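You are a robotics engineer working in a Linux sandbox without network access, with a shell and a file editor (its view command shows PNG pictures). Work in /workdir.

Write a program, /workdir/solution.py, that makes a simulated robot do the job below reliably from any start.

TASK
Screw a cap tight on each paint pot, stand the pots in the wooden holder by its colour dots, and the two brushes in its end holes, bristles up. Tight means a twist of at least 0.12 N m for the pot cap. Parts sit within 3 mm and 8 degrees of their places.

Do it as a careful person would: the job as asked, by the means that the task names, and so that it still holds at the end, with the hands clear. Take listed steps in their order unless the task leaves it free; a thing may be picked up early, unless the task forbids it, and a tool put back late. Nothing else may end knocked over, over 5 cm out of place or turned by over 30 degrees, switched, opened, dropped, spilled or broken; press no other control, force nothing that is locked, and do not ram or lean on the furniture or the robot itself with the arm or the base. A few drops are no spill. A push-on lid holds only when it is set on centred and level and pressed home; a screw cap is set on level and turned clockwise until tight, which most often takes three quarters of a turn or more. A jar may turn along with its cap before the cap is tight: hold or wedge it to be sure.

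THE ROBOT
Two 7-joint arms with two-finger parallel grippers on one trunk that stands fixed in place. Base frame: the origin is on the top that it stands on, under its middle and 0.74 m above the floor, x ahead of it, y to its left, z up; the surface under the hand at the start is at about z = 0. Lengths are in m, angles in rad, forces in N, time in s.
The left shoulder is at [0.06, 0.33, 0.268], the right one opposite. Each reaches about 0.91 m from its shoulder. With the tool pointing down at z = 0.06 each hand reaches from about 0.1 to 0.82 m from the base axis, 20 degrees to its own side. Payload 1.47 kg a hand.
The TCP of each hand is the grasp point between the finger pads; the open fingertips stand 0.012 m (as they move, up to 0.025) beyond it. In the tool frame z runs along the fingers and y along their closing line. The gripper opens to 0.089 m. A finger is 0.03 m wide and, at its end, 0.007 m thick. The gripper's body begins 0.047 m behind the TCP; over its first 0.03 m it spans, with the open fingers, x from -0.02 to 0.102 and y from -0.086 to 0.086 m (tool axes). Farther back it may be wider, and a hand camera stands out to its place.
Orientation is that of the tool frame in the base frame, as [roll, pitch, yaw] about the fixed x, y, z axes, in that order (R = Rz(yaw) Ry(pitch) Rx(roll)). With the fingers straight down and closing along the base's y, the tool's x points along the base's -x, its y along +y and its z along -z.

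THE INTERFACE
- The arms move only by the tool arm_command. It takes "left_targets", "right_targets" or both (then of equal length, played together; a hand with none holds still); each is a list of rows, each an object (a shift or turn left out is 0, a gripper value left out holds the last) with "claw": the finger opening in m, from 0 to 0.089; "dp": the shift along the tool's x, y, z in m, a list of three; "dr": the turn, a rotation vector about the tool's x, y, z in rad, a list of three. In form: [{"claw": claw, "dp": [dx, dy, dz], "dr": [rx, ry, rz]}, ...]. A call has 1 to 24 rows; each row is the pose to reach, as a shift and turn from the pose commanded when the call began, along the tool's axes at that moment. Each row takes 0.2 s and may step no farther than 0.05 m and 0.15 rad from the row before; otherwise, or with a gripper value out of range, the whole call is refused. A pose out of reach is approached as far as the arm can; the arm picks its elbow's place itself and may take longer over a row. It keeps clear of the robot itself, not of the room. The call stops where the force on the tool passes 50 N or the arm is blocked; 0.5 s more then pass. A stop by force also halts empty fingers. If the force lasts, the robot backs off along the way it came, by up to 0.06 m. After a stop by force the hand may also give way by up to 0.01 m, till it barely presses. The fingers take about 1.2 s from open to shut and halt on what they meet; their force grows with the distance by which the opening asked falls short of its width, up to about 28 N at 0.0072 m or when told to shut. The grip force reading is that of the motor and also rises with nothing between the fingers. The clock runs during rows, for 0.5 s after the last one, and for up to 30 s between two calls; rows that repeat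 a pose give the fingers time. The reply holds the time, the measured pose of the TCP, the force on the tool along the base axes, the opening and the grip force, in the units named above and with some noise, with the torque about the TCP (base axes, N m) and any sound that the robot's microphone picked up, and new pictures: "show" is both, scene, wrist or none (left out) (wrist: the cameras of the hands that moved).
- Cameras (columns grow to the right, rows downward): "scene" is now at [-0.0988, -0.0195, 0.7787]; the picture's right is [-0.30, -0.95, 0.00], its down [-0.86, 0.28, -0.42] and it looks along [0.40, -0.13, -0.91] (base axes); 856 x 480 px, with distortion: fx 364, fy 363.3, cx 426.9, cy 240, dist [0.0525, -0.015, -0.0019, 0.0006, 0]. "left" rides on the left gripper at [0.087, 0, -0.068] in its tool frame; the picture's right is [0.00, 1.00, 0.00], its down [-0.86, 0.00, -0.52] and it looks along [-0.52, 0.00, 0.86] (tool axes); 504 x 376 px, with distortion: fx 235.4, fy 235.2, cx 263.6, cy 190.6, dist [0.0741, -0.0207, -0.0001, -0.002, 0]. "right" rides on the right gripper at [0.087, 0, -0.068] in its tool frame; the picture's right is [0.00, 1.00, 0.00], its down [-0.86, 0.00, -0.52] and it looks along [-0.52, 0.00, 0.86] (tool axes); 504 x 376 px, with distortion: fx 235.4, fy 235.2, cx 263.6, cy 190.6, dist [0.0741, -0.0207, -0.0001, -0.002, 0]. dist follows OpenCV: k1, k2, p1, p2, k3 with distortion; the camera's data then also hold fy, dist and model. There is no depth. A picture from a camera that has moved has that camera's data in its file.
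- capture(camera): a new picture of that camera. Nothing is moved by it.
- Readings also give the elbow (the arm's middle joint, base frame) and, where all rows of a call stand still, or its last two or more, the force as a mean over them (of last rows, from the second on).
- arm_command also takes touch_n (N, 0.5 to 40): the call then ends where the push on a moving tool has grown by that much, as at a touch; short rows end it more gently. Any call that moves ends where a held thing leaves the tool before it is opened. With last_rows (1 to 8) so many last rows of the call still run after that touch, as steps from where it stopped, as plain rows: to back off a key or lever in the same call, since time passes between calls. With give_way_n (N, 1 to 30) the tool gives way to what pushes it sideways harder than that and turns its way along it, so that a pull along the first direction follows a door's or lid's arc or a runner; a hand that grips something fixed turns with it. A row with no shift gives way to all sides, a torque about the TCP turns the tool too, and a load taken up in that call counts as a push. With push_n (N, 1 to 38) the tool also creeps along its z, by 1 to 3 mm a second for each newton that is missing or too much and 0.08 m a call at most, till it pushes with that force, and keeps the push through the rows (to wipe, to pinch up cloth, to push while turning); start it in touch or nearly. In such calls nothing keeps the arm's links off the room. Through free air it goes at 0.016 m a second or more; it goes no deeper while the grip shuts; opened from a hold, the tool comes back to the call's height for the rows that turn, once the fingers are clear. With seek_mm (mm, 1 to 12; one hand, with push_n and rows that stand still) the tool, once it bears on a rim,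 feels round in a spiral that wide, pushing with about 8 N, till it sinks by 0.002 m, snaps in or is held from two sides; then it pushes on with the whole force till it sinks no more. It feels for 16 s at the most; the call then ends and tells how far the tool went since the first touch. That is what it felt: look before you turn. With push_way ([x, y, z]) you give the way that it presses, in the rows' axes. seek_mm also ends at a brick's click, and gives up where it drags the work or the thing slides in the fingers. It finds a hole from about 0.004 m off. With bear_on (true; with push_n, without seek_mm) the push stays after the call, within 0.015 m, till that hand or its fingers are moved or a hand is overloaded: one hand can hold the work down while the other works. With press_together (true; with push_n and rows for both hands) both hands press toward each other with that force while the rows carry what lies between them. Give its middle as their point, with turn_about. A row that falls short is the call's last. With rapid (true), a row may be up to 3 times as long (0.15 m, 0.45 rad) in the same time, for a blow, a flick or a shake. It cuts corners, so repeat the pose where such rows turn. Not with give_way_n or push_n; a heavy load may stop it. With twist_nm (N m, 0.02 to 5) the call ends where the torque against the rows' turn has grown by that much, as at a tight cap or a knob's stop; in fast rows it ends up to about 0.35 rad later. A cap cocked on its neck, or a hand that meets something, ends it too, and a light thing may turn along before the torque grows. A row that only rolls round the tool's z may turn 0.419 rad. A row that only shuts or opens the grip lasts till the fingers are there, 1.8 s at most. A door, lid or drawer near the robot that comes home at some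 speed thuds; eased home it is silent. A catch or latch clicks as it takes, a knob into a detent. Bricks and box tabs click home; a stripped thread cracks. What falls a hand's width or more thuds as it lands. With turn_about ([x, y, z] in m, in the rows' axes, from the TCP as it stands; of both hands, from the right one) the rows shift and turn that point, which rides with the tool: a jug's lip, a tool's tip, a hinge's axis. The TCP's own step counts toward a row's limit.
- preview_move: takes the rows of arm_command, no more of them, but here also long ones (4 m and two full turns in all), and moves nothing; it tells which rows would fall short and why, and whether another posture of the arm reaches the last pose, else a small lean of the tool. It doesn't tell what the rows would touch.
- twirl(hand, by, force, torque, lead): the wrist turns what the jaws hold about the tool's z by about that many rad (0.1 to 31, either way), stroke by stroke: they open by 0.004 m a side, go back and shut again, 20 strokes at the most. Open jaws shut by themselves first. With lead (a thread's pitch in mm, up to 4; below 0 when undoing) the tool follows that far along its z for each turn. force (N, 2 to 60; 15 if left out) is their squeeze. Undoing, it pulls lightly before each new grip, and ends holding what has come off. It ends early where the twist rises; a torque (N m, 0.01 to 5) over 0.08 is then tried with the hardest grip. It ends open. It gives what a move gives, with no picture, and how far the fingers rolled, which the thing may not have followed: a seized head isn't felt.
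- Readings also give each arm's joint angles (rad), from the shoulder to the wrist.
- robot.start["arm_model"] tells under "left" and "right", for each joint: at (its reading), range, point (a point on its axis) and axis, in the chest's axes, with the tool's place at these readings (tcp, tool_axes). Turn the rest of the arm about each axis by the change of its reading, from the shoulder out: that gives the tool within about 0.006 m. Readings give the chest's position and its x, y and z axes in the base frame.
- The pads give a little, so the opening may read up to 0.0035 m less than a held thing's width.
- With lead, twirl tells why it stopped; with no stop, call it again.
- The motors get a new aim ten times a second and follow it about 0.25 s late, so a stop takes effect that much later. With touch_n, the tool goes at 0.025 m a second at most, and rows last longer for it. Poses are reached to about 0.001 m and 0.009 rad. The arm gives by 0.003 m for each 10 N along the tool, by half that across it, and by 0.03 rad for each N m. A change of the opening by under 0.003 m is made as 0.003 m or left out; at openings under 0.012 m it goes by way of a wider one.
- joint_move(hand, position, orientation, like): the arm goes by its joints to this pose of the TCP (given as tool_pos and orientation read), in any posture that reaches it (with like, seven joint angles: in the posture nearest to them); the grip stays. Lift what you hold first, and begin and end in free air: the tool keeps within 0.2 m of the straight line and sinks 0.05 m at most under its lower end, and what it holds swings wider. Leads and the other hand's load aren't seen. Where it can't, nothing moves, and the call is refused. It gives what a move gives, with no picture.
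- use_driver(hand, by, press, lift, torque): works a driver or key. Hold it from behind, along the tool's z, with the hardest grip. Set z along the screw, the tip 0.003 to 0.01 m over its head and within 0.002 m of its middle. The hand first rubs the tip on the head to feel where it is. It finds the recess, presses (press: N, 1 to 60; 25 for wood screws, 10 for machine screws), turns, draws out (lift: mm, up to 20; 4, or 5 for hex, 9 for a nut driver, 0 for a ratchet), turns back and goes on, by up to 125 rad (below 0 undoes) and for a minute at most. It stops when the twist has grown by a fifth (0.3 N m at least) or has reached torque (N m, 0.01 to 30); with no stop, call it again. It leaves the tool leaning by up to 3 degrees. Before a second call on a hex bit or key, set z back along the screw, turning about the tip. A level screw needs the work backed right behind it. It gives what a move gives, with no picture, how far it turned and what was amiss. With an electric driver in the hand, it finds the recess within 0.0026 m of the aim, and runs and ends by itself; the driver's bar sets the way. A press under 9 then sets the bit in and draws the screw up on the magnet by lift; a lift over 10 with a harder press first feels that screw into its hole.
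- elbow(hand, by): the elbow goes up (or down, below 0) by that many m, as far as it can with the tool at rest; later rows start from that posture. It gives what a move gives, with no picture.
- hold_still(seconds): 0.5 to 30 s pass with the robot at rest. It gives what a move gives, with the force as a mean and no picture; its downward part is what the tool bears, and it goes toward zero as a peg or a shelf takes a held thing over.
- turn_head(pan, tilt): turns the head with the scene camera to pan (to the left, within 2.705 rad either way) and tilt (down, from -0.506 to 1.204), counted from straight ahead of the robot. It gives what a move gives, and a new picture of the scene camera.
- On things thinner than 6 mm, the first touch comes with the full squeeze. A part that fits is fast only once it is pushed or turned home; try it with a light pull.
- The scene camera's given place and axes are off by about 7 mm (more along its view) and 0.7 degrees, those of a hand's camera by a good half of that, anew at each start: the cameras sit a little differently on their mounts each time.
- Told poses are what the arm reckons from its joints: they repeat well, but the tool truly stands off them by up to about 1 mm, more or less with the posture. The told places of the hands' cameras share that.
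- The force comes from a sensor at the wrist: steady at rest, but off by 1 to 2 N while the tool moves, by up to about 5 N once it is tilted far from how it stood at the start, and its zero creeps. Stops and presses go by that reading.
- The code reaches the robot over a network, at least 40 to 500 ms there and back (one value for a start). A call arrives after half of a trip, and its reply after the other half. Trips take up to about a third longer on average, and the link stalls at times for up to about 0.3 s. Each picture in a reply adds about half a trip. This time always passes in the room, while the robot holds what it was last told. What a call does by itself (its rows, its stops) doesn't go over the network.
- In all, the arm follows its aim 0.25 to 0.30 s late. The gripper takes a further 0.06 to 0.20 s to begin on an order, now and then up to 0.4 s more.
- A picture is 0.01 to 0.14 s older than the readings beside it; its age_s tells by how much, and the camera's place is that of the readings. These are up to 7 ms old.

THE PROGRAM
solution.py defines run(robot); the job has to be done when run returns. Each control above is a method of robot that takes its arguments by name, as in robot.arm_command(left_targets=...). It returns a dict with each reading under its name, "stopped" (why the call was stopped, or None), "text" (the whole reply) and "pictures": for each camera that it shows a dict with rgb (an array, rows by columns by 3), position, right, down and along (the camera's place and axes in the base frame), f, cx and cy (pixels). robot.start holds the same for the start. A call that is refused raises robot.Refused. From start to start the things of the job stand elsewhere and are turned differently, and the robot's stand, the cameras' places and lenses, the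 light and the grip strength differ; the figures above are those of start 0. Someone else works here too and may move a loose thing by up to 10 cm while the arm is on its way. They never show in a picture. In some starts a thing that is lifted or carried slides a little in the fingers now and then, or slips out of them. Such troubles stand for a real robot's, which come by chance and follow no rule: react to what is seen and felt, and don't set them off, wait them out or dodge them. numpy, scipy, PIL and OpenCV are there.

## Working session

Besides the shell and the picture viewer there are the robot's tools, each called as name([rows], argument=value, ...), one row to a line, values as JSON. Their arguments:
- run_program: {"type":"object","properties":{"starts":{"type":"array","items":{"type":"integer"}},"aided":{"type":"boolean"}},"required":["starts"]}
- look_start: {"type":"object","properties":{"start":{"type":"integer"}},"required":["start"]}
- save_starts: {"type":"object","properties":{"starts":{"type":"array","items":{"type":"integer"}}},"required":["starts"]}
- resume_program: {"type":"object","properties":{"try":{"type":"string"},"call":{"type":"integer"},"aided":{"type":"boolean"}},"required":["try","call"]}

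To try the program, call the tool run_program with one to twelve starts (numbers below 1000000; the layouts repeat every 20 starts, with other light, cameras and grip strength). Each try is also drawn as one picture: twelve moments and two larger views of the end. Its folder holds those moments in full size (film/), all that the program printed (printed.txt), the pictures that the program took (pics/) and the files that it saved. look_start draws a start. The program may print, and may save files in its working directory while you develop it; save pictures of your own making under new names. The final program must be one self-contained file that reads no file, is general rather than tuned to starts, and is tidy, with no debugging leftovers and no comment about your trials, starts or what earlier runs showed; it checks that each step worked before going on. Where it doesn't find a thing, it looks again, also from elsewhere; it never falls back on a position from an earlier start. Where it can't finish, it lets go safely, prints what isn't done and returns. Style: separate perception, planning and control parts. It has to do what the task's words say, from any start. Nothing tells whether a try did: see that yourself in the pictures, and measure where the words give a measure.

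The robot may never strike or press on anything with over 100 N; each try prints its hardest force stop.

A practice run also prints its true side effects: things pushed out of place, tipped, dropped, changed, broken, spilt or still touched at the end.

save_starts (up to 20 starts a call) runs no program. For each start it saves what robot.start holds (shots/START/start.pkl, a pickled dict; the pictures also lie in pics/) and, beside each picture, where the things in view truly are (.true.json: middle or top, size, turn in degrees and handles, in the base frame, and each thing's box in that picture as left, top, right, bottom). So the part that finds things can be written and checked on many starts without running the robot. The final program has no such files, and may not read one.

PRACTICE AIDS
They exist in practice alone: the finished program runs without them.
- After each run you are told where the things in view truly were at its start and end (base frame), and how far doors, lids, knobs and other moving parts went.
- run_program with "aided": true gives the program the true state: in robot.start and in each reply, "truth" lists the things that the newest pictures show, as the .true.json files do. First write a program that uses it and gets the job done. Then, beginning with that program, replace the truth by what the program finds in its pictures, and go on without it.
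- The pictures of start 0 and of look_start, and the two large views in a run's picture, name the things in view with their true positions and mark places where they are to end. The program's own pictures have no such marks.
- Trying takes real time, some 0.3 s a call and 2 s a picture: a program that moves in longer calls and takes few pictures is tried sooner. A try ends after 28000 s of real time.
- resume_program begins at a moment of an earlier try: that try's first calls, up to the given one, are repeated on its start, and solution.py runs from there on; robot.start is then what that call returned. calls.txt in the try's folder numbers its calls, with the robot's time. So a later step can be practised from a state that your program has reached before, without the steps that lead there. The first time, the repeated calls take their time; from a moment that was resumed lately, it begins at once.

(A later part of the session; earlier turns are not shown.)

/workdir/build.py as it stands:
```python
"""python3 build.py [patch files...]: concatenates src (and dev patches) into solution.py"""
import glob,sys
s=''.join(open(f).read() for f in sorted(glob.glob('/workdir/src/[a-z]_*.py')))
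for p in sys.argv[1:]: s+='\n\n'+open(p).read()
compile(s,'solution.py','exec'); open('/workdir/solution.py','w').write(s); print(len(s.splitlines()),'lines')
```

run_program(starts=[1252,1273,1294,1315,1336,1357,1378,1399,1407,1427,1447,1467])

```text
start 1252: the program ran to its end; ended at 1728 s after 844 calls; force stops 0; side effects: none; picture: runs/037_start1252/film.png
truly, at the start (base frame, m): paint pot middle [0.482, -0.172, 0.031], turned 118.0 degrees; paint pot middle [0.443, 0.068, 0.031], turned 57.0 degrees; paint pot middle [0.427, -0.312, 0.031], turned -47.0 degrees; paint pot middle [0.491, -0.1, 0.031], turned -11.0 degrees; paint pot middle [0.459, -0.227, 0.031], turned -103.0 degrees; paint pot middle [0.459, -0.022, 0.031], turned -74.0 degrees; chubby brush middle [0.358, 0.11, 0.025], turned -90.0 degrees; chubby brush middle [0.358, -0.36, 0.025], turned -90.0 degrees; pot cap middle [0.14, 0.061, 0.007], turned 69.0 degrees; pot cap middle [0.24, -0.006, 0.016], turned -170.0 degrees; pot cap middle [0.235, -0.103, 0.016], turned -72.0 degrees; pot cap middle [0.22, -0.165, 0.016], turned -124.0 degrees; pot cap middle [0.188, -0.254, 0.012], turned 110.0 degrees; pot cap middle [0.254, -0.343, 0.016], turned 3.0 degrees; paint holder middle [0.357, -0.125, 0.021], turned -90.0 degrees; paints project board middle [0.462, -0.125, 0.013], turned -90.0 degrees
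truly, at the end (base frame, m): paint pot middle [0.365, -0.018, 0.037], turned 64.0 degrees; paint pot middle [0.364, -0.062, 0.037], turned 90.0 degrees; paint pot middle [0.364, -0.103, 0.037], turned 43.0 degrees; paint pot middle [0.363, -0.144, 0.037], turned -82.0 degrees; paint pot middle [0.416, -0.218, 0.026], turned -89.0 degrees; paint pot middle [0.362, -0.228, 0.037], turned -68.0 degrees; chubby brush middle [0.364, 0.023, 0.086], turned 165.0 degrees; chubby brush middle [0.362, -0.271, 0.086], turned 15.0 degrees; pot cap middle [0.364, -0.062, 0.055], turned -108.0 degrees; pot cap middle [0.362, -0.228, 0.055], turned -15.0 degrees; pot cap middle [0.363, -0.144, 0.055], turned 8.0 degrees; pot cap middle [0.365, -0.018, 0.055], turned 31.0 degrees; pot cap middle [0.398, -0.218, 0.026], turned -89.0 degrees; pot cap middle [0.364, -0.103, 0.055], turned -73.0 degrees; blue tape gun middle [0.313, 0.577, 0.029], turned 5.0 degrees
672 setback while trying to cap the blue pot: the left arm did not get there: out of reach
1185 setback while trying to stand the blue pot in the holder: the blue pot slipped out of the fingers
1253 setback while trying to stand the blue pot in the holder: there is no way to move the blue pot
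1330 setback while trying to stand the blue pot in the holder: the fingers met something on the way to the blue pot
1398 setback while trying to stand the blue pot in the holder: there is no way to move the blue pot
1466 setback while trying to stand the blue pot in the holder: there is no way to move the blue pot
1530 setback while trying to stand the blue pot in the holder: there is no way to move the blue pot
1728 not done: stand the blue pot in the holder

start 1273: the program ran to its end; ended at 1023 s after 669 calls; force stops 0; side effects: none; picture: runs/037_start1273/film.png
truly, at the start (base frame, m): paint pot middle [0.459, -0.059, 0.031], turned -90.0 degrees; paint pot middle [0.459, 0.146, 0.031], turned -86.0 degrees; paint pot middle [0.444, -0.203, 0.031], turned 13.0 degrees; paint pot middle [0.459, 0.009, 0.031], turned -80.0 degrees; paint pot middle [0.468, -0.111, 0.031], turned -18.0 degrees; paint pot middle [0.459, 0.078, 0.031], turned -74.0 degrees; chubby brush middle [0.358, 0.21, 0.025], turned -90.0 degrees; chubby brush middle [0.358, -0.26, 0.025], turned -90.0 degrees; pot cap middle [0.204, 0.162, 0.016], turned -138.0 degrees; pot cap middle [0.214, 0.085, 0.016], turned -160.0 degrees; pot cap middle [0.278, 0.04, 0.016], turned -17.0 degrees; pot cap middle [0.199, -0.048, 0.016], turned 85.0 degrees; pot cap middle [0.265, -0.127, 0.016], turned -110.0 degrees; pot cap middle [0.203, -0.147, 0.016], turned 31.0 degrees; paint holder middle [0.357, -0.025, 0.021], turned -90.0 degrees; paints project board middle [0.462, -0.025, 0.013], turned -90.0 degrees
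truly, at the end (base frame, m): paint pot middle [0.366, 0.079, 0.037], turned 171.0 degrees; paint pot middle [0.366, 0.038, 0.037], turned -72.0 degrees; paint pot middle [0.365, -0.005, 0.037], turned 87.0 degrees; paint pot middle [0.366, -0.047, 0.037], turned 160.0 degrees; paint pot middle [0.365, -0.089, 0.037], turned 28.0 degrees; paint pot middle [0.365, -0.131, 0.037], turned -57.0 degrees; chubby brush middle [0.365, 0.123, 0.086], turned 178.0 degrees; chubby brush middle [0.365, -0.174, 0.086], turned 31.0 degrees; pot cap middle [0.366, 0.038, 0.055], turned 26.0 degrees; pot cap middle [0.365, -0.131, 0.055], turned 6.0 degrees; pot cap middle [0.366, -0.047, 0.055], turned 58.0 degrees; pot cap middle [0.366, 0.079, 0.055], turned 135.0 degrees; pot cap middle [0.365, -0.089, 0.055], turned 101.0 degrees; pot cap middle [0.365, -0.005, 0.055], turned -60.0 degrees; blue tape gun middle [0.313, 0.677, 0.029], turned 5.0 degrees
1023 all done

start 1294: the program ran to its end; ended at 1138 s after 694 calls; force stops 0; side effects: none; picture: runs/037_start1294/film.png
truly, at the start (base frame, m): paint pot middle [0.459, -0.059, 0.031], turned -90.0 degrees; paint pot middle [0.444, 0.129, 0.031], turned 4.0 degrees; paint pot middle [0.475, -0.187, 0.031], turned 49.0 degrees; paint pot middle [0.451, -0.003, 0.031], turned -54.0 degrees; paint pot middle [0.479, -0.122, 0.031], turned 116.0 degrees; paint pot middle [0.446, 0.058, 0.031], turned -19.0 degrees; chubby brush middle [0.358, 0.21, 0.025], turned -90.0 degrees; chubby brush middle [0.358, -0.26, 0.025], turned -90.0 degrees; pot cap middle [0.28, 0.143, 0.016], turned -180.0 degrees; pot cap middle [0.243, 0.071, 0.016], turned 99.0 degrees; pot cap middle [0.215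, 0.01, 0.016], turned 146.0 degrees; pot cap middle [0.232, -0.068, 0.016], turned -67.0 degrees; pot cap middle [0.265, -0.127, 0.016], turned -110.0 degrees; pot cap middle [0.201, -0.155, 0.016], turned 66.0 degrees; paints leaflet middle [0.621, -0.025, 0.142], turned -90.0 degrees; paint holder middle [0.357, -0.025, 0.021], turned -90.0 degrees
truly, at the end (base frame, m): paint pot middle [0.365, 0.083, 0.037], turned -28.0 degrees; paint pot middle [0.365, 0.04, 0.037], turned 21.0 degrees; paint pot middle [0.366, -0.002, 0.037], turned 156.0 degrees; paint pot middle [0.366, -0.044, 0.037], turned -34.0 degrees; paint pot middle [0.367, -0.087, 0.037], turned 42.0 degrees; paint pot middle [0.367, -0.127, 0.037], turned -32.0 degrees; chubby brush middle [0.364, 0.126, 0.086], turned 179.0 degrees; chubby brush middle [0.367, -0.171, 0.086], turned 30.0 degrees; pot cap middle [0.365, 0.04, 0.055], turned 31.0 degrees; pot cap middle [0.367, -0.127, 0.055], turned -79.0 degrees; pot cap middle [0.366, -0.044, 0.055], turned -43.0 degrees; pot cap middle [0.365, 0.083, 0.055], turned 144.0 degrees; pot cap middle [0.367, -0.087, 0.055], turned -18.0 degrees; pot cap middle [0.366, -0.002, 0.055], turned 23.0 degrees; blue tape gun middle [0.313, 0.677, 0.029], turned 5.0 degrees
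438 setback while trying to cap the pink pot: the pink pot is not where it was
1138 all done

start 1315: the program ran to its end; ended at 1502 s after 809 calls; force stops 0; side effects: none; picture: runs/037_start1315/film.png
truly, at the start (base frame, m): paint pot middle [0.459, -0.059, 0.031], turned -90.0 degrees; paint pot middle [0.47, 0.147, 0.031], turned -141.0 degrees; paint pot middle [0.488, -0.197, 0.031], turned -164.0 degrees; paint pot middle [0.459, 0.009, 0.031], turned -80.0 degrees; paint pot middle [0.486, -0.133, 0.031], turned 122.0 degrees; paint pot middle [0.459, 0.078, 0.031], turned -74.0 degrees; chubby brush middle [0.358, 0.21, 0.025], turned -90.0 degrees; chubby brush middle [0.358, -0.26, 0.025], turned -90.0 degrees; pot cap middle [0.227, 0.179, 0.016], turned 131.0 degrees; pot cap middle [0.193, 0.097, 0.014], turned 88.0 degrees; pot cap middle [0.286, 0.046, 0.016], turned -51.0 degrees; pot cap middle [0.231, -0.044, 0.016], turned -177.0 degrees; pot cap middle [0.188, -0.105, 0.013], turned -59.0 degrees; pot cap middle [0.219, -0.234, 0.016], turned 76.0 degrees; paint holder middle [0.357, -0.025, 0.021], turned -90.0 degrees; paints leaflet middle [0.621, -0.025, 0.142], turned -90.0 degrees
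truly, at the end (base frame, m): paint pot middle [0.363, 0.081, 0.037], turned -45.0 degrees; paint pot middle [0.363, 0.039, 0.037], turned -79.0 degrees; paint pot middle [0.365, -0.003, 0.037], turned -118.0 degrees; paint pot middle [0.365, -0.045, 0.037], turned -98.0 degrees; paint pot middle [0.365, -0.087, 0.037], turned 123.0 degrees; paint pot middle [0.365, -0.129, 0.037], turned -59.0 degrees; chubby brush middle [0.363, 0.124, 0.086], turned 179.0 degrees; chubby brush middle [0.365, -0.172, 0.086], turned 30.0 degrees; pot cap middle [0.363, 0.039, 0.055], turned -17.0 degrees; pot cap middle [0.365, -0.129, 0.055], turned -106.0 degrees; pot cap middle [0.365, -0.045, 0.055], turned 154.0 degrees; pot cap middle [0.363, 0.081, 0.055], turned 18.0 degrees; pot cap middle [0.365, -0.087, 0.055], turned 155.0 degrees; pot cap middle [0.365, -0.003, 0.055], turned -29.0 degrees; blue tape gun middle [0.314, 0.677, 0.029], turned 5.0 degrees
536 setback while trying to cap the pink pot: the pink pot is not where it was
1502 all done

start 1336: the program ran to its end; ended at 994 s after 647 calls; force stops 0; side effects: none; picture: runs/037_start1336/film.png
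truly, at the start (base frame, m): paint pot middle [0.409, -0.059, 0.031], turned -90.0 degrees; paint pot middle [0.409, 0.146, 0.031], turned -86.0 degrees; paint pot middle [0.438, -0.201, 0.031], turned -59.0 degrees; paint pot middle [0.408, 0.038, 0.031], turned -34.0 degrees; paint pot middle [0.409, -0.127, 0.031], turned -103.0 degrees; paint pot middle [0.436, 0.094, 0.031], turned 176.0 degrees; chubby brush middle [0.308, 0.21, 0.025], turned -90.0 degrees; chubby brush middle [0.308, -0.26, 0.025], turned -90.0 degrees; pot cap middle [0.205, 0.178, 0.016], turned -82.0 degrees; pot cap middle [0.214, 0.077, 0.016], turned 130.0 degrees; pot cap middle [0.15, 0.021, 0.016], turned -123.0 degrees; pot cap middle [0.234, -0.064, 0.016], turned 165.0 degrees; pot cap middle [0.215, -0.127, 0.016], turned -110.0 degrees; pot cap middle [0.184, -0.229, 0.016], turned -32.0 degrees; paints leaflet middle [0.571, -0.025, 0.142], turned -90.0 degrees; paints project board middle [0.412, -0.025, 0.013], turned -90.0 degrees
truly, at the end (base frame, m): paint pot middle [0.315, 0.078, 0.037], turned -32.0 degrees; paint pot middle [0.316, 0.036, 0.037], turned -70.0 degrees; paint pot middle [0.316, -0.007, 0.037], turned -53.0 degrees; paint pot middle [0.315, -0.049, 0.037], turned 13.0 degrees; paint pot middle [0.314, -0.091, 0.037], turned -42.0 degrees; paint pot middle [0.315, -0.133, 0.037], turned -120.0 degrees; chubby brush middle [0.316, 0.122, 0.086], turned 165.0 degrees; chubby brush middle [0.314, -0.175, 0.086], turned 30.0 degrees; pot cap middle [0.316, 0.036, 0.055], turned 99.0 degrees; pot cap middle [0.315, -0.133, 0.055], turned -45.0 degrees; pot cap middle [0.315, -0.049, 0.055], turned 74.0 degrees; pot cap middle [0.315, 0.078, 0.055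], turned 28.0 degrees; pot cap middle [0.314, -0.091, 0.055], turned 146.0 degrees; pot cap middle [0.316, -0.007, 0.055], turned 169.0 degrees; blue tape gun middle [0.263, 0.677, 0.029], turned 5.0 degrees
994 all done

start 1357: the program ran to its end; ended at 1244 s after 725 calls; force stops 0; side effects: none; picture: runs/037_start1357/film.png
truly, at the start (base frame, m): paint pot middle [0.424, -0.062, 0.031], turned 164.0 degrees; paint pot middle [0.392, 0.135, 0.031], turned -36.0 degrees; paint pot middle [0.375, -0.166, 0.031], turned 119.0 degrees; paint pot middle [0.396, 0.013, 0.031], turned 55.0 degrees; paint pot middle [0.439, -0.118, 0.031], turned 160.0 degrees; paint pot middle [0.409, 0.078, 0.031], turned -74.0 degrees; chubby brush middle [0.308, 0.21, 0.025], turned -90.0 degrees; chubby brush middle [0.308, -0.26, 0.025], turned -90.0 degrees; pot cap middle [0.142, 0.104, 0.014], turned 62.0 degrees; pot cap middle [0.152, 0.045, 0.016], turned 101.0 degrees; pot cap middle [0.21, 0.026, 0.016], turned 27.0 degrees; pot cap middle [0.135, -0.042, 0.012], turned 158.0 degrees; pot cap middle [0.142, -0.126, 0.014], turned 36.0 degrees; pot cap middle [0.179, -0.196, 0.016], turned -45.0 degrees; paints leaflet middle [0.571, -0.025, 0.142], turned -90.0 degrees; paint holder middle [0.307, -0.025, 0.021], turned -90.0 degrees
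truly, at the end (base frame, m): paint pot middle [0.313, 0.082, 0.037], turned -140.0 degrees; paint pot middle [0.313, 0.04, 0.037], turned -155.0 degrees; paint pot middle [0.314, -0.002, 0.037], turned -120.0 degrees; paint pot middle [0.315, -0.044, 0.037], turned 71.0 degrees; paint pot middle [0.314, -0.086, 0.037], turned -174.0 degrees; paint pot middle [0.314, -0.128, 0.037], turned 152.0 degrees; chubby brush middle [0.313, 0.125, 0.086], turned 165.0 degrees; chubby brush middle [0.315, -0.172, 0.086], turned 30.0 degrees; pot cap middle [0.313, 0.04, 0.055], turned -72.0 degrees; pot cap middle [0.314, -0.128, 0.055], turned 116.0 degrees; pot cap middle [0.315, -0.044, 0.055], turned -152.0 degrees; pot cap middle [0.313, 0.082, 0.055], turned 140.0 degrees; pot cap middle [0.314, -0.086, 0.055], turned -107.0 degrees; pot cap middle [0.314, -0.002, 0.055], turned -89.0 degrees; blue tape gun middle [0.263, 0.677, 0.029], turned 5.0 degrees
1244 all done

start 1378: the program ran to its end; ended at 1208 s after 647 calls; force stops 0; side effects: none; picture: runs/037_start1378/film.png
truly, at the start (base frame, m): paint pot middle [0.377, -0.118, 0.031], turned -26.0 degrees; paint pot middle [0.429, 0.101, 0.031], turned 113.0 degrees; paint pot middle [0.409, -0.246, 0.031], turned -97.0 degrees; paint pot middle [0.409, -0.041, 0.031], turned -80.0 degrees; paint pot middle [0.445, -0.135, 0.031], turned -5.0 degrees; paint pot middle [0.409, 0.028, 0.031], turned -74.0 degrees; chubby brush middle [0.308, 0.16, 0.025], turned -90.0 degrees; chubby brush middle [0.308, -0.31, 0.025], turned -90.0 degrees; pot cap middle [0.157, 0.117, 0.016], turned 11.0 degrees; pot cap middle [0.148, -0.003, 0.016], turned -16.0 degrees; pot cap middle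 [0.204, -0.041, 0.016], turned 170.0 degrees; pot cap middle [0.207, -0.109, 0.016], turned -150.0 degrees; pot cap middle [0.176, -0.185, 0.016], turned 111.0 degrees; pot cap middle [0.206, -0.245, 0.016], turned -70.0 degrees; paints leaflet middle [0.571, -0.075, 0.142], turned -90.0 degrees; paint holder middle [0.307, -0.075, 0.021], turned -90.0 degrees
truly, at the end (base frame, m): paint pot middle [0.313, 0.031, 0.037], turned 50.0 degrees; paint pot middle [0.312, -0.012, 0.037], turned 134.0 degrees; paint pot middle [0.313, -0.053, 0.037], turned -7.0 degrees; paint pot middle [0.313, -0.095, 0.037], turned -34.0 degrees; paint pot middle [0.312, -0.137, 0.037], turned -19.0 degrees; paint pot middle [0.312, -0.18, 0.037], turned -73.0 degrees; chubby brush middle [0.313, 0.073, 0.086], turned 166.0 degrees; chubby brush middle [0.312, -0.222, 0.086], turned 29.0 degrees; pot cap middle [0.312, -0.012, 0.055], turned -179.0 degrees; pot cap middle [0.312, -0.18, 0.055], turned -165.0 degrees; pot cap middle [0.313, -0.095, 0.055], turned 6.0 degrees; pot cap middle [0.312, -0.137, 0.055], turned 31.0 degrees; pot cap middle [0.313, 0.031, 0.055], turned 22.0 degrees; pot cap middle [0.313, -0.053, 0.055], turned -146.0 degrees; blue tape gun middle [0.263, 0.627, 0.029], turned 5.0 degrees
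1207 all done

start 1399: the program ran to its end; ended at 1241 s after 747 calls; force stops 0; side effects: none; picture: runs/037_start1399/film.png
truly, at the start (base frame, m): paint pot middle [0.409, -0.109, 0.031], turned -90.0 degrees; paint pot middle [0.424, 0.112, 0.031], turned -30.0 degrees; paint pot middle [0.42, -0.29, 0.031], turned 17.0 degrees; paint pot middle [0.375, -0.045, 0.031], turned -89.0 degrees; paint pot middle [0.409, -0.177, 0.031], turned -103.0 degrees; paint pot middle [0.386, 0.02, 0.031], turned 85.0 degrees; chubby brush middle [0.308, 0.16, 0.025], turned -90.0 degrees; chubby brush middle [0.308, -0.31, 0.025], turned -90.0 degrees; pot cap middle [0.109, 0.13, 0.007], turned 91.0 degrees; pot cap middle [0.162, 0.024, 0.016], turned -90.0 degrees; pot cap middle [0.134, -0.061, 0.012], turned -70.0 degrees; pot cap middle [0.23, -0.108, 0.016], turned 141.0 degrees; pot cap middle [0.141, -0.167, 0.013], turned 45.0 degrees; pot cap middle [0.156, -0.262, 0.016], turned -44.0 degrees; paints leaflet middle [0.571, -0.075, 0.142], turned -90.0 degrees; paints project board middle [0.412, -0.075, 0.013], turned -90.0 degrees
truly, at the end (base frame, m): paint pot middle [0.315, 0.031, 0.037], turned -29.0 degrees; paint pot middle [0.314, -0.01, 0.037], turned -178.0 degrees; paint pot middle [0.316, -0.052, 0.037], turned 154.0 degrees; paint pot middle [0.316, -0.094, 0.037], turned -27.0 degrees; paint pot middle [0.316, -0.136, 0.037], turned -25.0 degrees; paint pot middle [0.315, -0.178, 0.037], turned 84.0 degrees; chubby brush middle [0.314, 0.075, 0.086], turned 165.0 degrees; chubby brush middle [0.316, -0.221, 0.086], turned 30.0 degrees; pot cap middle [0.314, -0.01, 0.055], turned 48.0 degrees; pot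 cap middle [0.315, -0.178, 0.055], turned 59.0 degrees; pot cap middle [0.316, -0.094, 0.055], turned -99.0 degrees; pot cap middle [0.316, -0.136, 0.055], turned 52.0 degrees; pot cap middle [0.315, 0.031, 0.055], turned -79.0 degrees; pot cap middle [0.316, -0.052, 0.055], turned -116.0 degrees; blue tape gun middle [0.263, 0.627, 0.029], turned 5.0 degrees
81 setback while trying to cap the yellow pot: the left fingers shut to 0.0000 m, not on what was meant
1241 all done

start 1407: the program ran to its end; ended at 1370 s after 730 calls; force stops 0; side effects: none; picture: runs/037_start1407/film.png
truly, at the start (base frame, m): paint pot middle [0.409, -0.159, 0.031], turned -90.0 degrees; paint pot middle [0.381, 0.049, 0.031], turned 127.0 degrees; paint pot middle [0.409, -0.296, 0.031], turned -97.0 degrees; paint pot middle [0.409, -0.091, 0.031], turned -80.0 degrees; paint pot middle [0.409, -0.228, 0.031], turned -103.0 degrees; paint pot middle [0.409, -0.022, 0.031], turned -74.0 degrees; chubby brush middle [0.308, 0.11, 0.025], turned -90.0 degrees; chubby brush middle [0.308, -0.36, 0.025], turned -90.0 degrees; pot cap middle [0.15, 0.031, 0.016], turned -51.0 degrees; pot cap middle [0.181, -0.04, 0.016], turned -166.0 degrees; pot cap middle [0.239, -0.094, 0.016], turned 160.0 degrees; pot cap middle [0.137, -0.211, 0.012], turned 173.0 degrees; pot cap middle [0.201, -0.232, 0.016], turned 134.0 degrees; pot cap middle [0.137, -0.27, 0.012], turned 4.0 degrees; paints leaflet middle [0.571, -0.125, 0.142], turned -90.0 degrees; paints project board middle [0.412, -0.125, 0.013], turned -90.0 degrees
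truly, at the end (base frame, m): paint pot middle [0.315, -0.023, 0.037], turned -15.0 degrees; paint pot middle [0.314, -0.065, 0.037], turned 173.0 degrees; paint pot middle [0.315, -0.107, 0.037], turned 23.0 degrees; paint pot middle [0.313, -0.149, 0.037], turned -32.0 degrees; paint pot middle [0.314, -0.191, 0.037], turned -13.0 degrees; paint pot middle [0.315, -0.232, 0.037], turned -74.0 degrees; chubby brush middle [0.314, 0.021, 0.086], turned 165.0 degrees; chubby brush middle [0.314, -0.275, 0.086], turned 15.0 degrees; pot cap middle [0.314, -0.065, 0.055], turned 146.0 degrees; pot cap middle [0.315, -0.232, 0.055], turned 44.0 degrees; pot cap middle [0.313, -0.149, 0.055], turned 13.0 degrees; pot cap middle [0.315, -0.023, 0.055], turned 70.0 degrees; pot cap middle [0.314, -0.191, 0.055], turned 60.0 degrees; pot cap middle [0.315, -0.107, 0.055], turned -100.0 degrees; blue tape gun middle [0.264, 0.577, 0.029], turned 5.0 degrees
372 setback while trying to cap the red pot: there is no way to move the cap
435 setback while trying to cap the red pot: there is no way to move the cap
500 setback while trying to cap the red pot: there is no way to move the cap
1370 all done

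start 1427: the program ran to its end; ended at 1638 s after 877 calls; force stops 0; side effects: none; picture: runs/037_start1427/film.png
truly, at the start (base frame, m): paint pot middle [0.409, -0.159, 0.031], turned -90.0 degrees; paint pot middle [0.381, 0.049, 0.031], turned 127.0 degrees; paint pot middle [0.409, -0.296, 0.031], turned -97.0 degrees; paint pot middle [0.409, -0.091, 0.031], turned -80.0 degrees; paint pot middle [0.409, -0.227, 0.031], turned -103.0 degrees; paint pot middle [0.409, -0.022, 0.031], turned -74.0 degrees; chubby brush middle [0.308, 0.11, 0.025], turned -90.0 degrees; chubby brush middle [0.308, -0.36, 0.025], turned -90.0 degrees; pot cap middle [0.15, 0.031, 0.016], turned -51.0 degrees; pot cap middle [0.181, -0.04, 0.016], turned -166.0 degrees; pot cap middle [0.239, -0.094, 0.016], turned 160.0 degrees; pot cap middle [0.138, -0.211, 0.012], turned 173.0 degrees; pot cap middle [0.201, -0.232, 0.016], turned 134.0 degrees; pot cap middle [0.137, -0.27, 0.012], turned 4.0 degrees; paints leaflet middle [0.571, -0.125, 0.142], turned -90.0 degrees; paint holder middle [0.307, -0.125, 0.021], turned -90.0 degrees
truly, at the end (base frame, m): paint pot middle [0.314, -0.022, 0.037], turned 0.0 degrees; paint pot middle [0.314, -0.064, 0.037], turned 175.0 degrees; paint pot middle [0.315, -0.105, 0.037], turned 10.0 degrees; paint pot middle [0.314, -0.147, 0.037], turned -17.0 degrees; paint pot middle [0.314, -0.189, 0.037], turned -178.0 degrees; paint pot middle [0.315, -0.231, 0.037], turned -78.0 degrees; chubby brush middle [0.315, 0.021, 0.086], turned 165.0 degrees; chubby brush middle [0.314, -0.274, 0.086], turned 14.0 degrees; pot cap middle [0.314, -0.064, 0.055], turned 147.0 degrees; pot cap middle [0.314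, -0.147, 0.055], turned 47.0 degrees; pot cap middle [0.314, -0.022, 0.055], turned 39.0 degrees; pot cap middle [0.315, -0.231, 0.055], turned 32.0 degrees; pot cap middle [0.314, -0.189, 0.055], turned -106.0 degrees; pot cap middle [0.315, -0.105, 0.055], turned -127.0 degrees; blue tape gun middle [0.263, 0.577, 0.029], turned 5.0 degrees
116 setback while trying to cap the yellow pot: the right fingers shut to 0.0000 m, not on what was meant
430 setback while trying to cap the red pot: there is no way to move the cap
500 setback while trying to cap the red pot: there is no way to move the cap
563 setback while trying to cap the red pot: there is no way to move the cap
1080 setback while trying to cap the brown pot: the brown pot is not where it was
1210 setback while trying to tighten the brown pot: the brown pot slipped out of the fingers
1638 all done

start 1447: the program ran to its end; ended at 1043 s after 672 calls; force stops 0; side effects: none; picture: runs/037_start1447/film.png
truly, at the start (base frame, m): paint pot middle [0.409, -0.159, 0.031], turned -90.0 degrees; paint pot middle [0.381, 0.049, 0.031], turned 127.0 degrees; paint pot middle [0.409, -0.296, 0.031], turned -97.0 degrees; paint pot middle [0.409, -0.091, 0.031], turned -80.0 degrees; paint pot middle [0.409, -0.227, 0.031], turned -103.0 degrees; paint pot middle [0.409, -0.022, 0.031], turned -74.0 degrees; chubby brush middle [0.308, 0.11, 0.025], turned -90.0 degrees; chubby brush middle [0.308, -0.36, 0.025], turned -90.0 degrees; pot cap middle [0.15, 0.031, 0.016], turned -51.0 degrees; pot cap middle [0.181, -0.04, 0.016], turned -166.0 degrees; pot cap middle [0.239, -0.094, 0.016], turned 160.0 degrees; pot cap middle [0.138, -0.211, 0.012], turned 173.0 degrees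; pot cap middle [0.201, -0.232, 0.016], turned 134.0 degrees; pot cap middle [0.137, -0.27, 0.012], turned 4.0 degrees; paints leaflet middle [0.571, -0.125, 0.142], turned -90.0 degrees; paint holder middle [0.307, -0.125, 0.021], turned -90.0 degrees
truly, at the end (base frame, m): paint pot middle [0.315, -0.02, 0.037], turned 0.0 degrees; paint pot middle [0.314, -0.061, 0.037], turned -6.0 degrees; paint pot middle [0.315, -0.103, 0.037], turned 24.0 degrees; paint pot middle [0.315, -0.145, 0.037], turned -50.0 degrees; paint pot middle [0.316, -0.188, 0.037], turned -27.0 degrees; paint pot middle [0.315, -0.229, 0.037], turned -44.0 degrees; chubby brush middle [0.314, 0.023, 0.086], turned 165.0 degrees; chubby brush middle [0.315, -0.272, 0.086], turned 16.0 degrees; pot cap middle [0.314, -0.061, 0.055], turned -34.0 degrees; pot cap middle [0.315, -0.229, 0.055], turned 74.0 degrees; pot cap middle [0.315, -0.145, 0.055], turned -6.0 degrees; pot cap middle [0.315, -0.02, 0.055], turned 101.0 degrees; pot cap middle [0.316, -0.188, 0.055], turned 45.0 degrees; pot cap middle [0.315, -0.103, 0.055], turned 125.0 degrees; blue tape gun middle [0.263, 0.577, 0.029], turned 5.0 degrees
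1043 all done

start 1467: the program ran to its end; ended at 1383 s after 710 calls; force stops 0; side effects: none; picture: runs/037_start1467/film.png
truly, at the start (base frame, m): paint pot middle [0.409, -0.159, 0.031], turned -90.0 degrees; paint pot middle [0.381, 0.049, 0.031], turned 127.0 degrees; paint pot middle [0.409, -0.296, 0.031], turned -97.0 degrees; paint pot middle [0.409, -0.091, 0.031], turned -80.0 degrees; paint pot middle [0.409, -0.227, 0.031], turned -103.0 degrees; paint pot middle [0.409, -0.022, 0.031], turned -74.0 degrees; chubby brush middle [0.308, 0.11, 0.025], turned -90.0 degrees; chubby brush middle [0.308, -0.36, 0.025], turned -90.0 degrees; pot cap middle [0.15, 0.031, 0.016], turned -51.0 degrees; pot cap middle [0.181, -0.04, 0.016], turned -166.0 degrees; pot cap middle [0.239, -0.094, 0.016], turned 160.0 degrees; pot cap middle [0.138, -0.211, 0.012], turned 173.0 degrees; pot cap middle [0.201, -0.232, 0.016], turned 134.0 degrees; pot cap middle [0.137, -0.27, 0.012], turned 4.0 degrees; paints leaflet middle [0.571, -0.125, 0.142], turned -90.0 degrees; paints project board middle [0.412, -0.125, 0.013], turned -90.0 degrees
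truly, at the end (base frame, m): paint pot middle [0.314, -0.022, 0.037], turned -14.0 degrees; paint pot middle [0.313, -0.064, 0.037], turned 171.0 degrees; paint pot middle [0.315, -0.106, 0.037], turned 12.0 degrees; paint pot middle [0.315, -0.148, 0.037], turned -34.0 degrees; paint pot middle [0.315, -0.19, 0.037], turned -27.0 degrees; paint pot middle [0.314, -0.231, 0.037], turned -75.0 degrees; chubby brush middle [0.314, 0.022, 0.086], turned 165.0 degrees; chubby brush middle [0.315, -0.274, 0.086], turned 15.0 degrees; pot cap middle [0.313, -0.064, 0.055], turned 144.0 degrees; pot cap middle [0.314, -0.231, 0.055], turned 43.0 degrees; pot cap middle [0.314, -0.022, 0.055], turned 26.0 degrees; pot cap middle [0.315, -0.148, 0.055], turned 58.0 degrees; pot cap middle [0.315, -0.19, 0.055], turned 46.0 degrees; pot cap middle [0.315, -0.106, 0.055], turned 112.0 degrees; blue tape gun middle [0.263, 0.577, 0.029], turned 5.0 degrees
124 setback while trying to cap the yellow pot: the right fingers shut to 0.0000 m, not on what was meant
462 setback while trying to cap the red pot: there is no way to move the cap
1383 all done
```

```bash
cd /workdir && python3 build.py && ls runs/037_start1252 && grep -n "slipped" runs/037_start1252/log.txt | head -3 && awk '$1>1160 && $1<1345' runs/037_start1252/log.txt | cut -c1-190 | head -90
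```

```text
2260 lines
calls.txt
film
film.png
log.txt
pics
printed.txt
rec.pkl
solution.py
334:1185.1 #620  >>> setback while trying to stand the blue pot in the holder: the blue pot slipped out of the fingers
1162.7 #606  check_load: p98 grip [ 0.3  0.8 32.1] z [  0.1   0.2 -57.3] pink pot4 [ 362.9 -145.1   77.1] t0 
1162.7 #606  track_holder: p98 [ 357.3 -124.    33. ] -0.04
1164.8 #608  check_load: p99 grip [ 0.3  0.8 32.1] z [  0.1   0.2 -57.3] pink pot4 [ 364.  -144.6   59.7] t0 
1164.8 #608  track_holder: p99 [ 357.2 -123.5   33. ] -0.04
1168.8 #609  lower: True off [0.7 0.2 0. ]
1171.8 #611  >>> stand the blue pot in the holder
1171.8 #611  travel r [ 491.9 -284.8   64.2] az75 tilt0 c0.05 o52 q[ 0.1  0.2  0.   2.4 -0.   0.6 -1.2]
1176.0 #614  track: p100 blue pot4 [ 492.2 -283.7   32.1] t0 
1181.3 #617  clasp: right 0.0344 tool [ 492.4 -283.2   64.5]
1182.8 #619  check_load: p101 grip [-1.   0.8 32.3] z [  1.   -0.2 -57.3] blue pot4 [ 491.8 -284.4   71.6] t1 
1182.8 #619  travel r [ 363.5 -186.    70.5] az90 tilt1 c0.04 o46 q[ 0.4 -0.1  0.   2.7  0.   0.6 -1.2]
1185.1 #620    stop arm_command stopped in row 5 (right hand): the held thing left the tool; the commanded pose is now the measured one
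1185.1 #620  >>> setback while trying to stand the blue pot in the holder: the blue pot slipped out of the fingers
1185.1 #620  recover 
1185.1 #620    withdraw 
1185.1 #620    unload 
1185.1 #620    withdraw 
1186.6 #621      travel r [ 340.2 -570.   250. ] az0 tilt0 c0.00 o88 q[-0.7 -0.4  0.   2.3 -0.   1.2 -0.7]
1189.9 #623  survey 
1189.9 #624    travel l [357.2   6.5 210. ] az52 tilt0 c0.00 o88 q[ 0.8 -0.1  0.   2.2 -0.   1.   1.7]
1193.6 #626    travel l [ 317.2 -123.5  210. ] az-17 tilt0 c0.03 o88 q[ 1.1  0.2  0.   1.9 -0.   1.1  0.8]
1196.3 #628    travel l [357.2  -3.5 210. ] az-92 tilt0 c0.00 o88 q[ 0.8 -0.1  0.   2.2 -0.   1.  -0.8]
1199.7 #630    travel l [ 377.2 -133.5  210. ] az-166 tilt0 c0.08 o88 q[ 1.   0.3  0.   1.7 -0.   1.1 -1.9]
1202.5 #632    travel l [340. 390. 250.] az0 tilt0 c0.00 o88 q[-0.2 -0.7  0.   2.6 -0.   1.2 -0.2]
1206.0 #633    travel r [ 357.2 -253.5  210. ] az-52 tilt0 c0.00 o88 q[ 0.3 -0.6  0.   2.6 -0.   1.1  1.2]
1209.2 #635    travel r [ 317.2 -123.5  210. ] az17 tilt0 c0.00 o88 q[ 0.7 -0.5  0.   2.5 -0.   1.1  0.4]
1211.5 #637    travel r [ 357.2 -243.5  210. ] az92 tilt0 c0.00 o88 q[ 0.3 -0.5  0.   2.6 -0.   1.1 -1.3]
1215.0 #639    travel r [ 377.2 -113.5  210. ] az166 tilt0 c0.01 o88 q[ 0.6 -0.3  0.   2.4 -0.   1.  -2.3]
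1217.7 #641    take_stock: holder [ 357.5 -124.2   33. ] -0.1
1217.7 #641  >>> stand the blue pot in the holder
1217.7 #641  set_aside 
1217.7 #641    travel r [ 400.6 -217.2   50.5] az-179 tilt22 c4.72 o43 q[ 0.1 -0.   0.   2.8 -1.3  0.1 -1.7]
1252.7 #645    track: p111 blue pot4 [ 415.9 -216.    25.5] t87 
1252.7 #645  >>> setback while trying to stand the blue pot in the holder: there is no way to move the blue pot
1252.7 #645  recover 
1252.7 #645    withdraw 
1252.7 #645    withdraw 
1257.2 #646      travel r [ 340.2 -570.   250. ] az0 tilt0 c0.00 o88 q[-0.7 -0.4  0.   2.3 -0.   1.2 -0.7]
1261.4 #648  survey 
1261.4 #649    travel l [357.5   5.8 210. ] az52 tilt0 c0.00 o88 q[ 0.8 -0.1  0.   2.2 -0.   1.   1.7]
1265.4 #651    travel l [ 317.5 -124.2  210. ] az-17 tilt0 c0.03 o88 q[ 1.1  0.2  0.   1.9 -0.   1.1  0.8]
1268.2 #653    travel l [357.5  -4.2 210. ] az-92 tilt0 c0.00 o88 q[ 0.8 -0.1  0.   2.2 -0.   1.  -0.8]
1271.5 #655    travel l [ 377.5 -134.2  210. ] az-166 tilt0 c0.08 o88 q[ 1.   0.3  0.   1.7 -0.   1.1 -1.9]
1274.6 #657    travel l [340. 390. 250.] az0 tilt0 c0.00 o88 q[-0.2 -0.7  0.   2.6 -0.   1.2 -0.2]
1278.1 #658    travel r [ 357.5 -254.2  210. ] az-52 tilt0 c0.00 o88 q[ 0.2 -0.6  0.   2.6 -0.   1.1  1.1]
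1281.3 #660    travel r [ 317.5 -124.2  210. ] az17 tilt0 c0.00 o88 q[ 0.7 -0.5  0.   2.5 -0.   1.1  0.4]
1283.7 #662    travel r [ 357.5 -244.2  210. ] az92 tilt0 c0.00 o88 q[ 0.3 -0.5  0.   2.6 -0.   1.1 -1.3]
1287.1 #664    travel r [ 377.5 -114.2  210. ] az166 tilt0 c0.01 o88 q[ 0.6 -0.3  0.   2.4 -0.   1.  -2.3]
1289.9 #666    take_stock: holder [ 357.7 -124.7   33. ] -0.1
1289.9 #666  >>> stand the blue pot in the holder
1289.9 #666  set_aside 
1289.9 #666    travel r [ 340.2 -570.   250. ] az0 tilt0 c0.00 o88 q[-0.7 -0.4  0.   2.3 -0.   1.2 -0.7]
1318.1 #667    travel l [ 398.5 -217.3   51.2] az-179 tilt26 c4.87 o43 q[ 1.1  0.7  0.   1.7 -0.7  0.7 -1.5]
1325.0 #671    track: p121 blue pot4 [ 415.9 -218.3   26. ] t86 
1330.2 #673  >>> setback while trying to stand the blue pot in the holder: the fingers met something on the way to the blue pot
1330.2 #673  recover 
1330.2 #673    withdraw 
1335.9 #675      travel l [340. 390. 250.] az0 tilt0 c0.00 o88 q[-0.2 -0.7  0.   2.6 -0.   1.2 -0.2]
1339.9 #677    withdraw 
1339.9 #677  survey 
1339.9 #678    travel l [357.7   5.3 210. ] az52 tilt0 c0.00 o88 q[ 0.8 -0.1  0.   2.2 -0.   1.   1.7]
1343.8 #680    travel l [ 317.7 -124.7  210. ] az-17 tilt0 c0.03 o88 q[ 1.1  0.2  0.   1.9 -0.   1.1  0.8]
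```

View /workdir/runs/037_start1252/film.png

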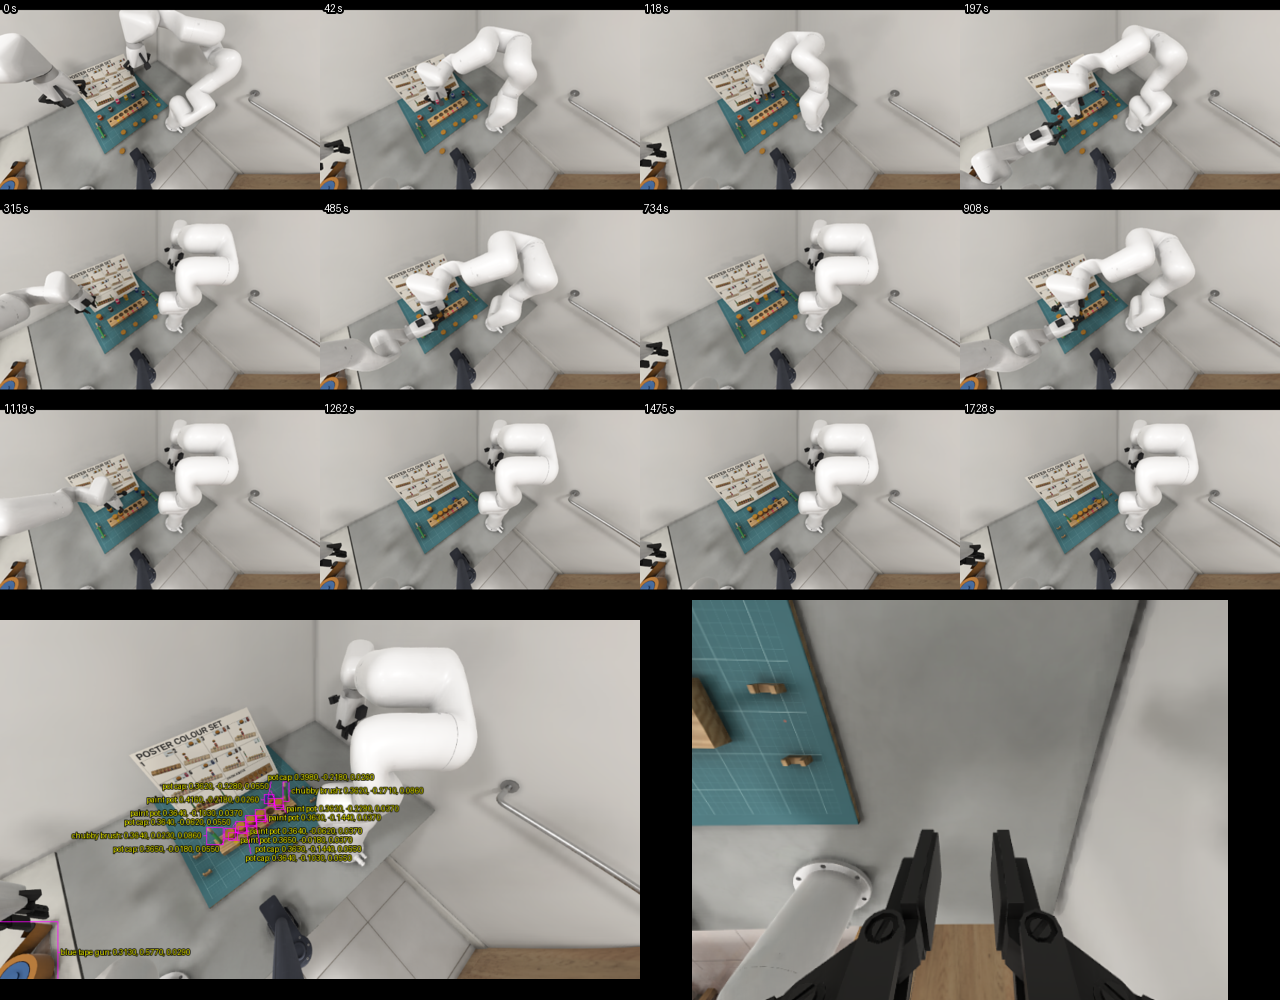

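```bash
cd /workdir && ls runs/037_start1252/pics | grep png | sed -n '108,124p' | tr '\n' ' '; cat rp.py | head -60; sed -n 1,204p src/a_base.py
```

```text
683_left.png 685_left.png 687_left.png 690_right.png 692_right.png 694_right.png 696_right.png 700_right.png 705_scene.png 707_left.png 709_left.png 711_left.png 713_left.png 716_right.png 718_right.png 720_right.png 722_right.png """replay helpers for runs with rec.pkl"""
from per import *
class Run:
    def __init__(s,name):
        s.dir='/workdir/runs/'+name; d=pickle.load(open(s.dir+'/rec.pkl','rb')); s.rec,s.calls=d['rec'],d['calls']
        s.files=sorted((f[:-4] for f in glob.glob(s.dir+'/pics/*.png') if not os.path.basename(f).startswith('000_')),key=lambda f:int(os.path.basename(f).split('_')[0]))
    def view(s,v):
        p=geo.load(s.files[v['pic']]); w=View(p,np.zeros(6),v['tool'] and Pose(*v['tool']),v['opening']); w.pos,w.axes=v['pos'],v['axes']; w._pic=v['pic']; return w
    def world(s,d):
        w=World(); w.mat=Mat.__new__(Mat); w.mat.__dict__.update(pose=Pose(*d['mat'][0]),leaflet_foot=d['mat'][1])
        w.holder=Holder(Pose(*d['holder'][0]),d['holder'][1])
        w.things=[Thing(n,Pose(*p),None if st is None else Stage(st)) for n,p,st in d['things']]; w.rests=[Solid(Pose(*p),h) for p,h in d['rests']]; return w
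    def at(s,pic,what): return [r for r in s.rec if r['what']==what and r.get('view',{}).get('pic')==pic][0]
def shape_of(k): return CAP if k=='cap' else BRUSH if k=='brush' else POTS[k[0],Stage(k[1])]
"""Paint set: cap the six pots, stand them in the holder by colour, stand the brushes in its end holes.

Parts of this file:
  geometry    small helpers and the sizes of the kit and of the hand
  perception  pictures -> places of the mat, holder, pots, caps and brushes
  planning    arm kinematics, clearances, choice of hand, grasp and path
  control     motion of one arm; the skills; the job
Lengths are in m, angles in rad, all in the robot's base frame unless said otherwise.
"""
import copy
import itertools
import math
from collections import Counter
from contextlib import suppress
from dataclasses import dataclass, field, replace
from enum import IntEnum
from functools import cache, partial

import cv2
import numpy as np
from scipy.optimize import linear_sum_assignment
from scipy.spatial.transform import Rotation

# ======================================================================================
# Geometry
# ======================================================================================

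X, Y, UP = np.eye(3)

MAT_TOP = 0.009
MAT_SIZE = np.array([0.53, 0.56])
LEAFLET_WIDTH, LEAFLET_TOP, LEAFLET_LEAN = 0.42, 0.274, math.radians(29)
HOLDER_SIZE = np.array([0.068, 0.330, 0.024])
HOLDER_TOP = MAT_TOP + HOLDER_SIZE[2]
HOLE_DEPTH = 0.018
# Middles of the holder's marks, from the middle of its top; its x points from the dots to the sockets.
SOCKETS = np.array([[0.007, 0.042 * (2.5 - i), 0.0] for i in range(6)])
DOTS = SOCKETS - [0.0295, 0.0, 0.0]
END_HOLES = np.array([[0.007, 0.148, 0.0], [0.007, -0.148, 0.0]])
REST_HEIGHT = 0.0247        # of a brush's axis, on its two blocks
NECK_DEPTH = 0.0065         # how far a cap goes over the neck before its thread bears
THREAD_LEAD = 0.003 / math.tau
FINGER_HALF_WIDTH = 0.015
WIDE_OPEN = 0.088


class Setback(Exception):
    """A step did not go as planned; the job looks at everything again and goes on from there."""


class Refusal(Setback):
    """The robot refused a call, so nothing has moved."""


def unit(v):
    v = np.asarray(v, float)
    return v / (np.linalg.norm(v, axis=-1, keepdims=True) + 1e-12)


def norm(v):
    return float(np.linalg.norm(v))


def wrap(angle):
    return (angle + math.pi) % math.tau - math.pi


def turn(vector):
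    """Rotation matrix of a rotation vector."""
    return cv2.Rodrigues(np.asarray(vector, float))[0]


def turn_of(matrix):
    """Rotation vector of a rotation matrix."""
    return Rotation.from_matrix(matrix).as_rotvec()


def heading(azimuth):
    return np.array([math.cos(azimuth), math.sin(azimuth), 0.0])


def azimuth_of(v):
    return math.atan2(v[1], v[0])


def at_height(point, z):
    return np.array([point[0], point[1], z], float)


def apart(a, b):
    """Distance seen from above."""
    return math.hypot(a[0] - b[0], a[1] - b[1])


def angle_between(a, b):
    return math.acos(float(np.clip(unit(a) @ unit(b), -1.0, 1.0)))


def swing(a, b):
    """Rotation vector of the shortest turn that takes direction a to direction b."""
    normal = np.cross(a, b)
    if norm(normal) < 1e-9:
        normal = np.cross(a, X if abs(a[0]) < 0.9 else Y)
    return unit(normal) * angle_between(a, b)


def ramp(value, zero, one):
    return np.clip((value - zero) / (one - zero), 0.0, 1.0)


@dataclass(frozen=True, eq=False)
class Pose:
    """A frame: its origin, and its axes as the columns of a matrix."""
    pos: np.ndarray
    axes: np.ndarray

    @staticmethod
    def along(pos, z):
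        """The frame with that z axis whose y axis lies level."""
        tilt = angle_between(UP, z)
        return Pose(np.asarray(pos, float), turn(azimuth_of(z) * UP) @ turn(tilt * Y) if tilt > 0.02 else np.eye(3))

    @property
    def z(self):
        return self.axes[:, 2]

    @property
    def tilt(self):
        return angle_between(UP, self.z)

    def place(self, points):
        return points @ self.axes.T + self.pos

    def local(self, points):
        return (points - self.pos) @ self.axes

    def __matmul__(self, inner):
        return Pose(self.place(inner.pos), self.axes @ inner.axes)

    def inverse(self):
        return Pose(-self.pos @ self.axes, self.axes.T)

    def shifted(self, by):
        return Pose(self.pos + by, self.axes)

    def turned(self, vector, about=None):
        about, matrix = self.pos if about is None else about, turn(vector)
        return Pose(about + matrix @ (self.pos - about), matrix @ self.axes)


def between(a, b, share):
    return Pose(a.pos + share * (b.pos - a.pos), turn(share * turn_of(b.axes @ a.axes.T)) @ a.axes)


def turn_between(a, b):
    return norm(turn_of(b.axes @ a.axes.T))


def stacked(poses):
    return np.array([pose.pos for pose in poses]), np.array([pose.axes for pose in poses])


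@dataclass(frozen=True, eq=False)
class Solid:
    """A box, or a cylinder about its z axis, given by its half sizes."""
    pose: Pose
    half: tuple
    cylinder: bool = False

    def distance(self, points):
        p = np.abs(self.pose.local(points))
        out = p - self.half
        if self.cylinder:
            out = np.stack([np.hypot(p[..., 0], p[..., 1]) - self.half[0], out[..., 2]], -1)
        return np.linalg.norm(np.maximum(out, 0), axis=-1) + np.minimum(out.max(-1), 0)

    def hides(self, eye, points):
        start = self.pose.local(eye)
        way = self.pose.local(points) - start + 1e-12
        near, far = (-np.sign(way) * self.half - start) / way, (np.sign(way) * self.half - start) / way
        enter, leave = np.maximum(near.max(-1), 0.0), np.minimum(far.min(-1), 1.0)
        if not self.cylinder:
            return enter < leave
        closest = np.clip(-(way[..., :2] @ start[:2]) / np.sum(way[..., :2] ** 2, -1), enter, leave)
        return (enter < leave) & (np.linalg.norm(start[:2] + closest[..., None] * way[..., :2], axis=-1) < self.half[0])


def level_pose(x, y, z, yaw=0.0):
    return Pose(np.array([x, y, z], float), turn(yaw * UP))


def hand_axes(camera_azimuth, lean=0.0):
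    """Fingers down with the camera towards an azimuth; a lean above 0 raises the camera's side."""
    return turn(camera_azimuth * UP) @ turn(-lean * Y) @ np.diag([1.0, -1.0, -1.0])


def fingertip(opening):
    """How far the fingertips stand beyond the TCP: they swing on links of 55 mm."""
    return math.sqrt(0.055 ** 2 - (opening / 2 - 0.0089) ** 2) - 0.030


def finger_thickness(behind_tip):
    return np.interp(behind_tip, [0.0, 0.012, 0.035, 0.058, 0.085], [0.007, 0.009, 0.014, 0.034, 0.042])
```

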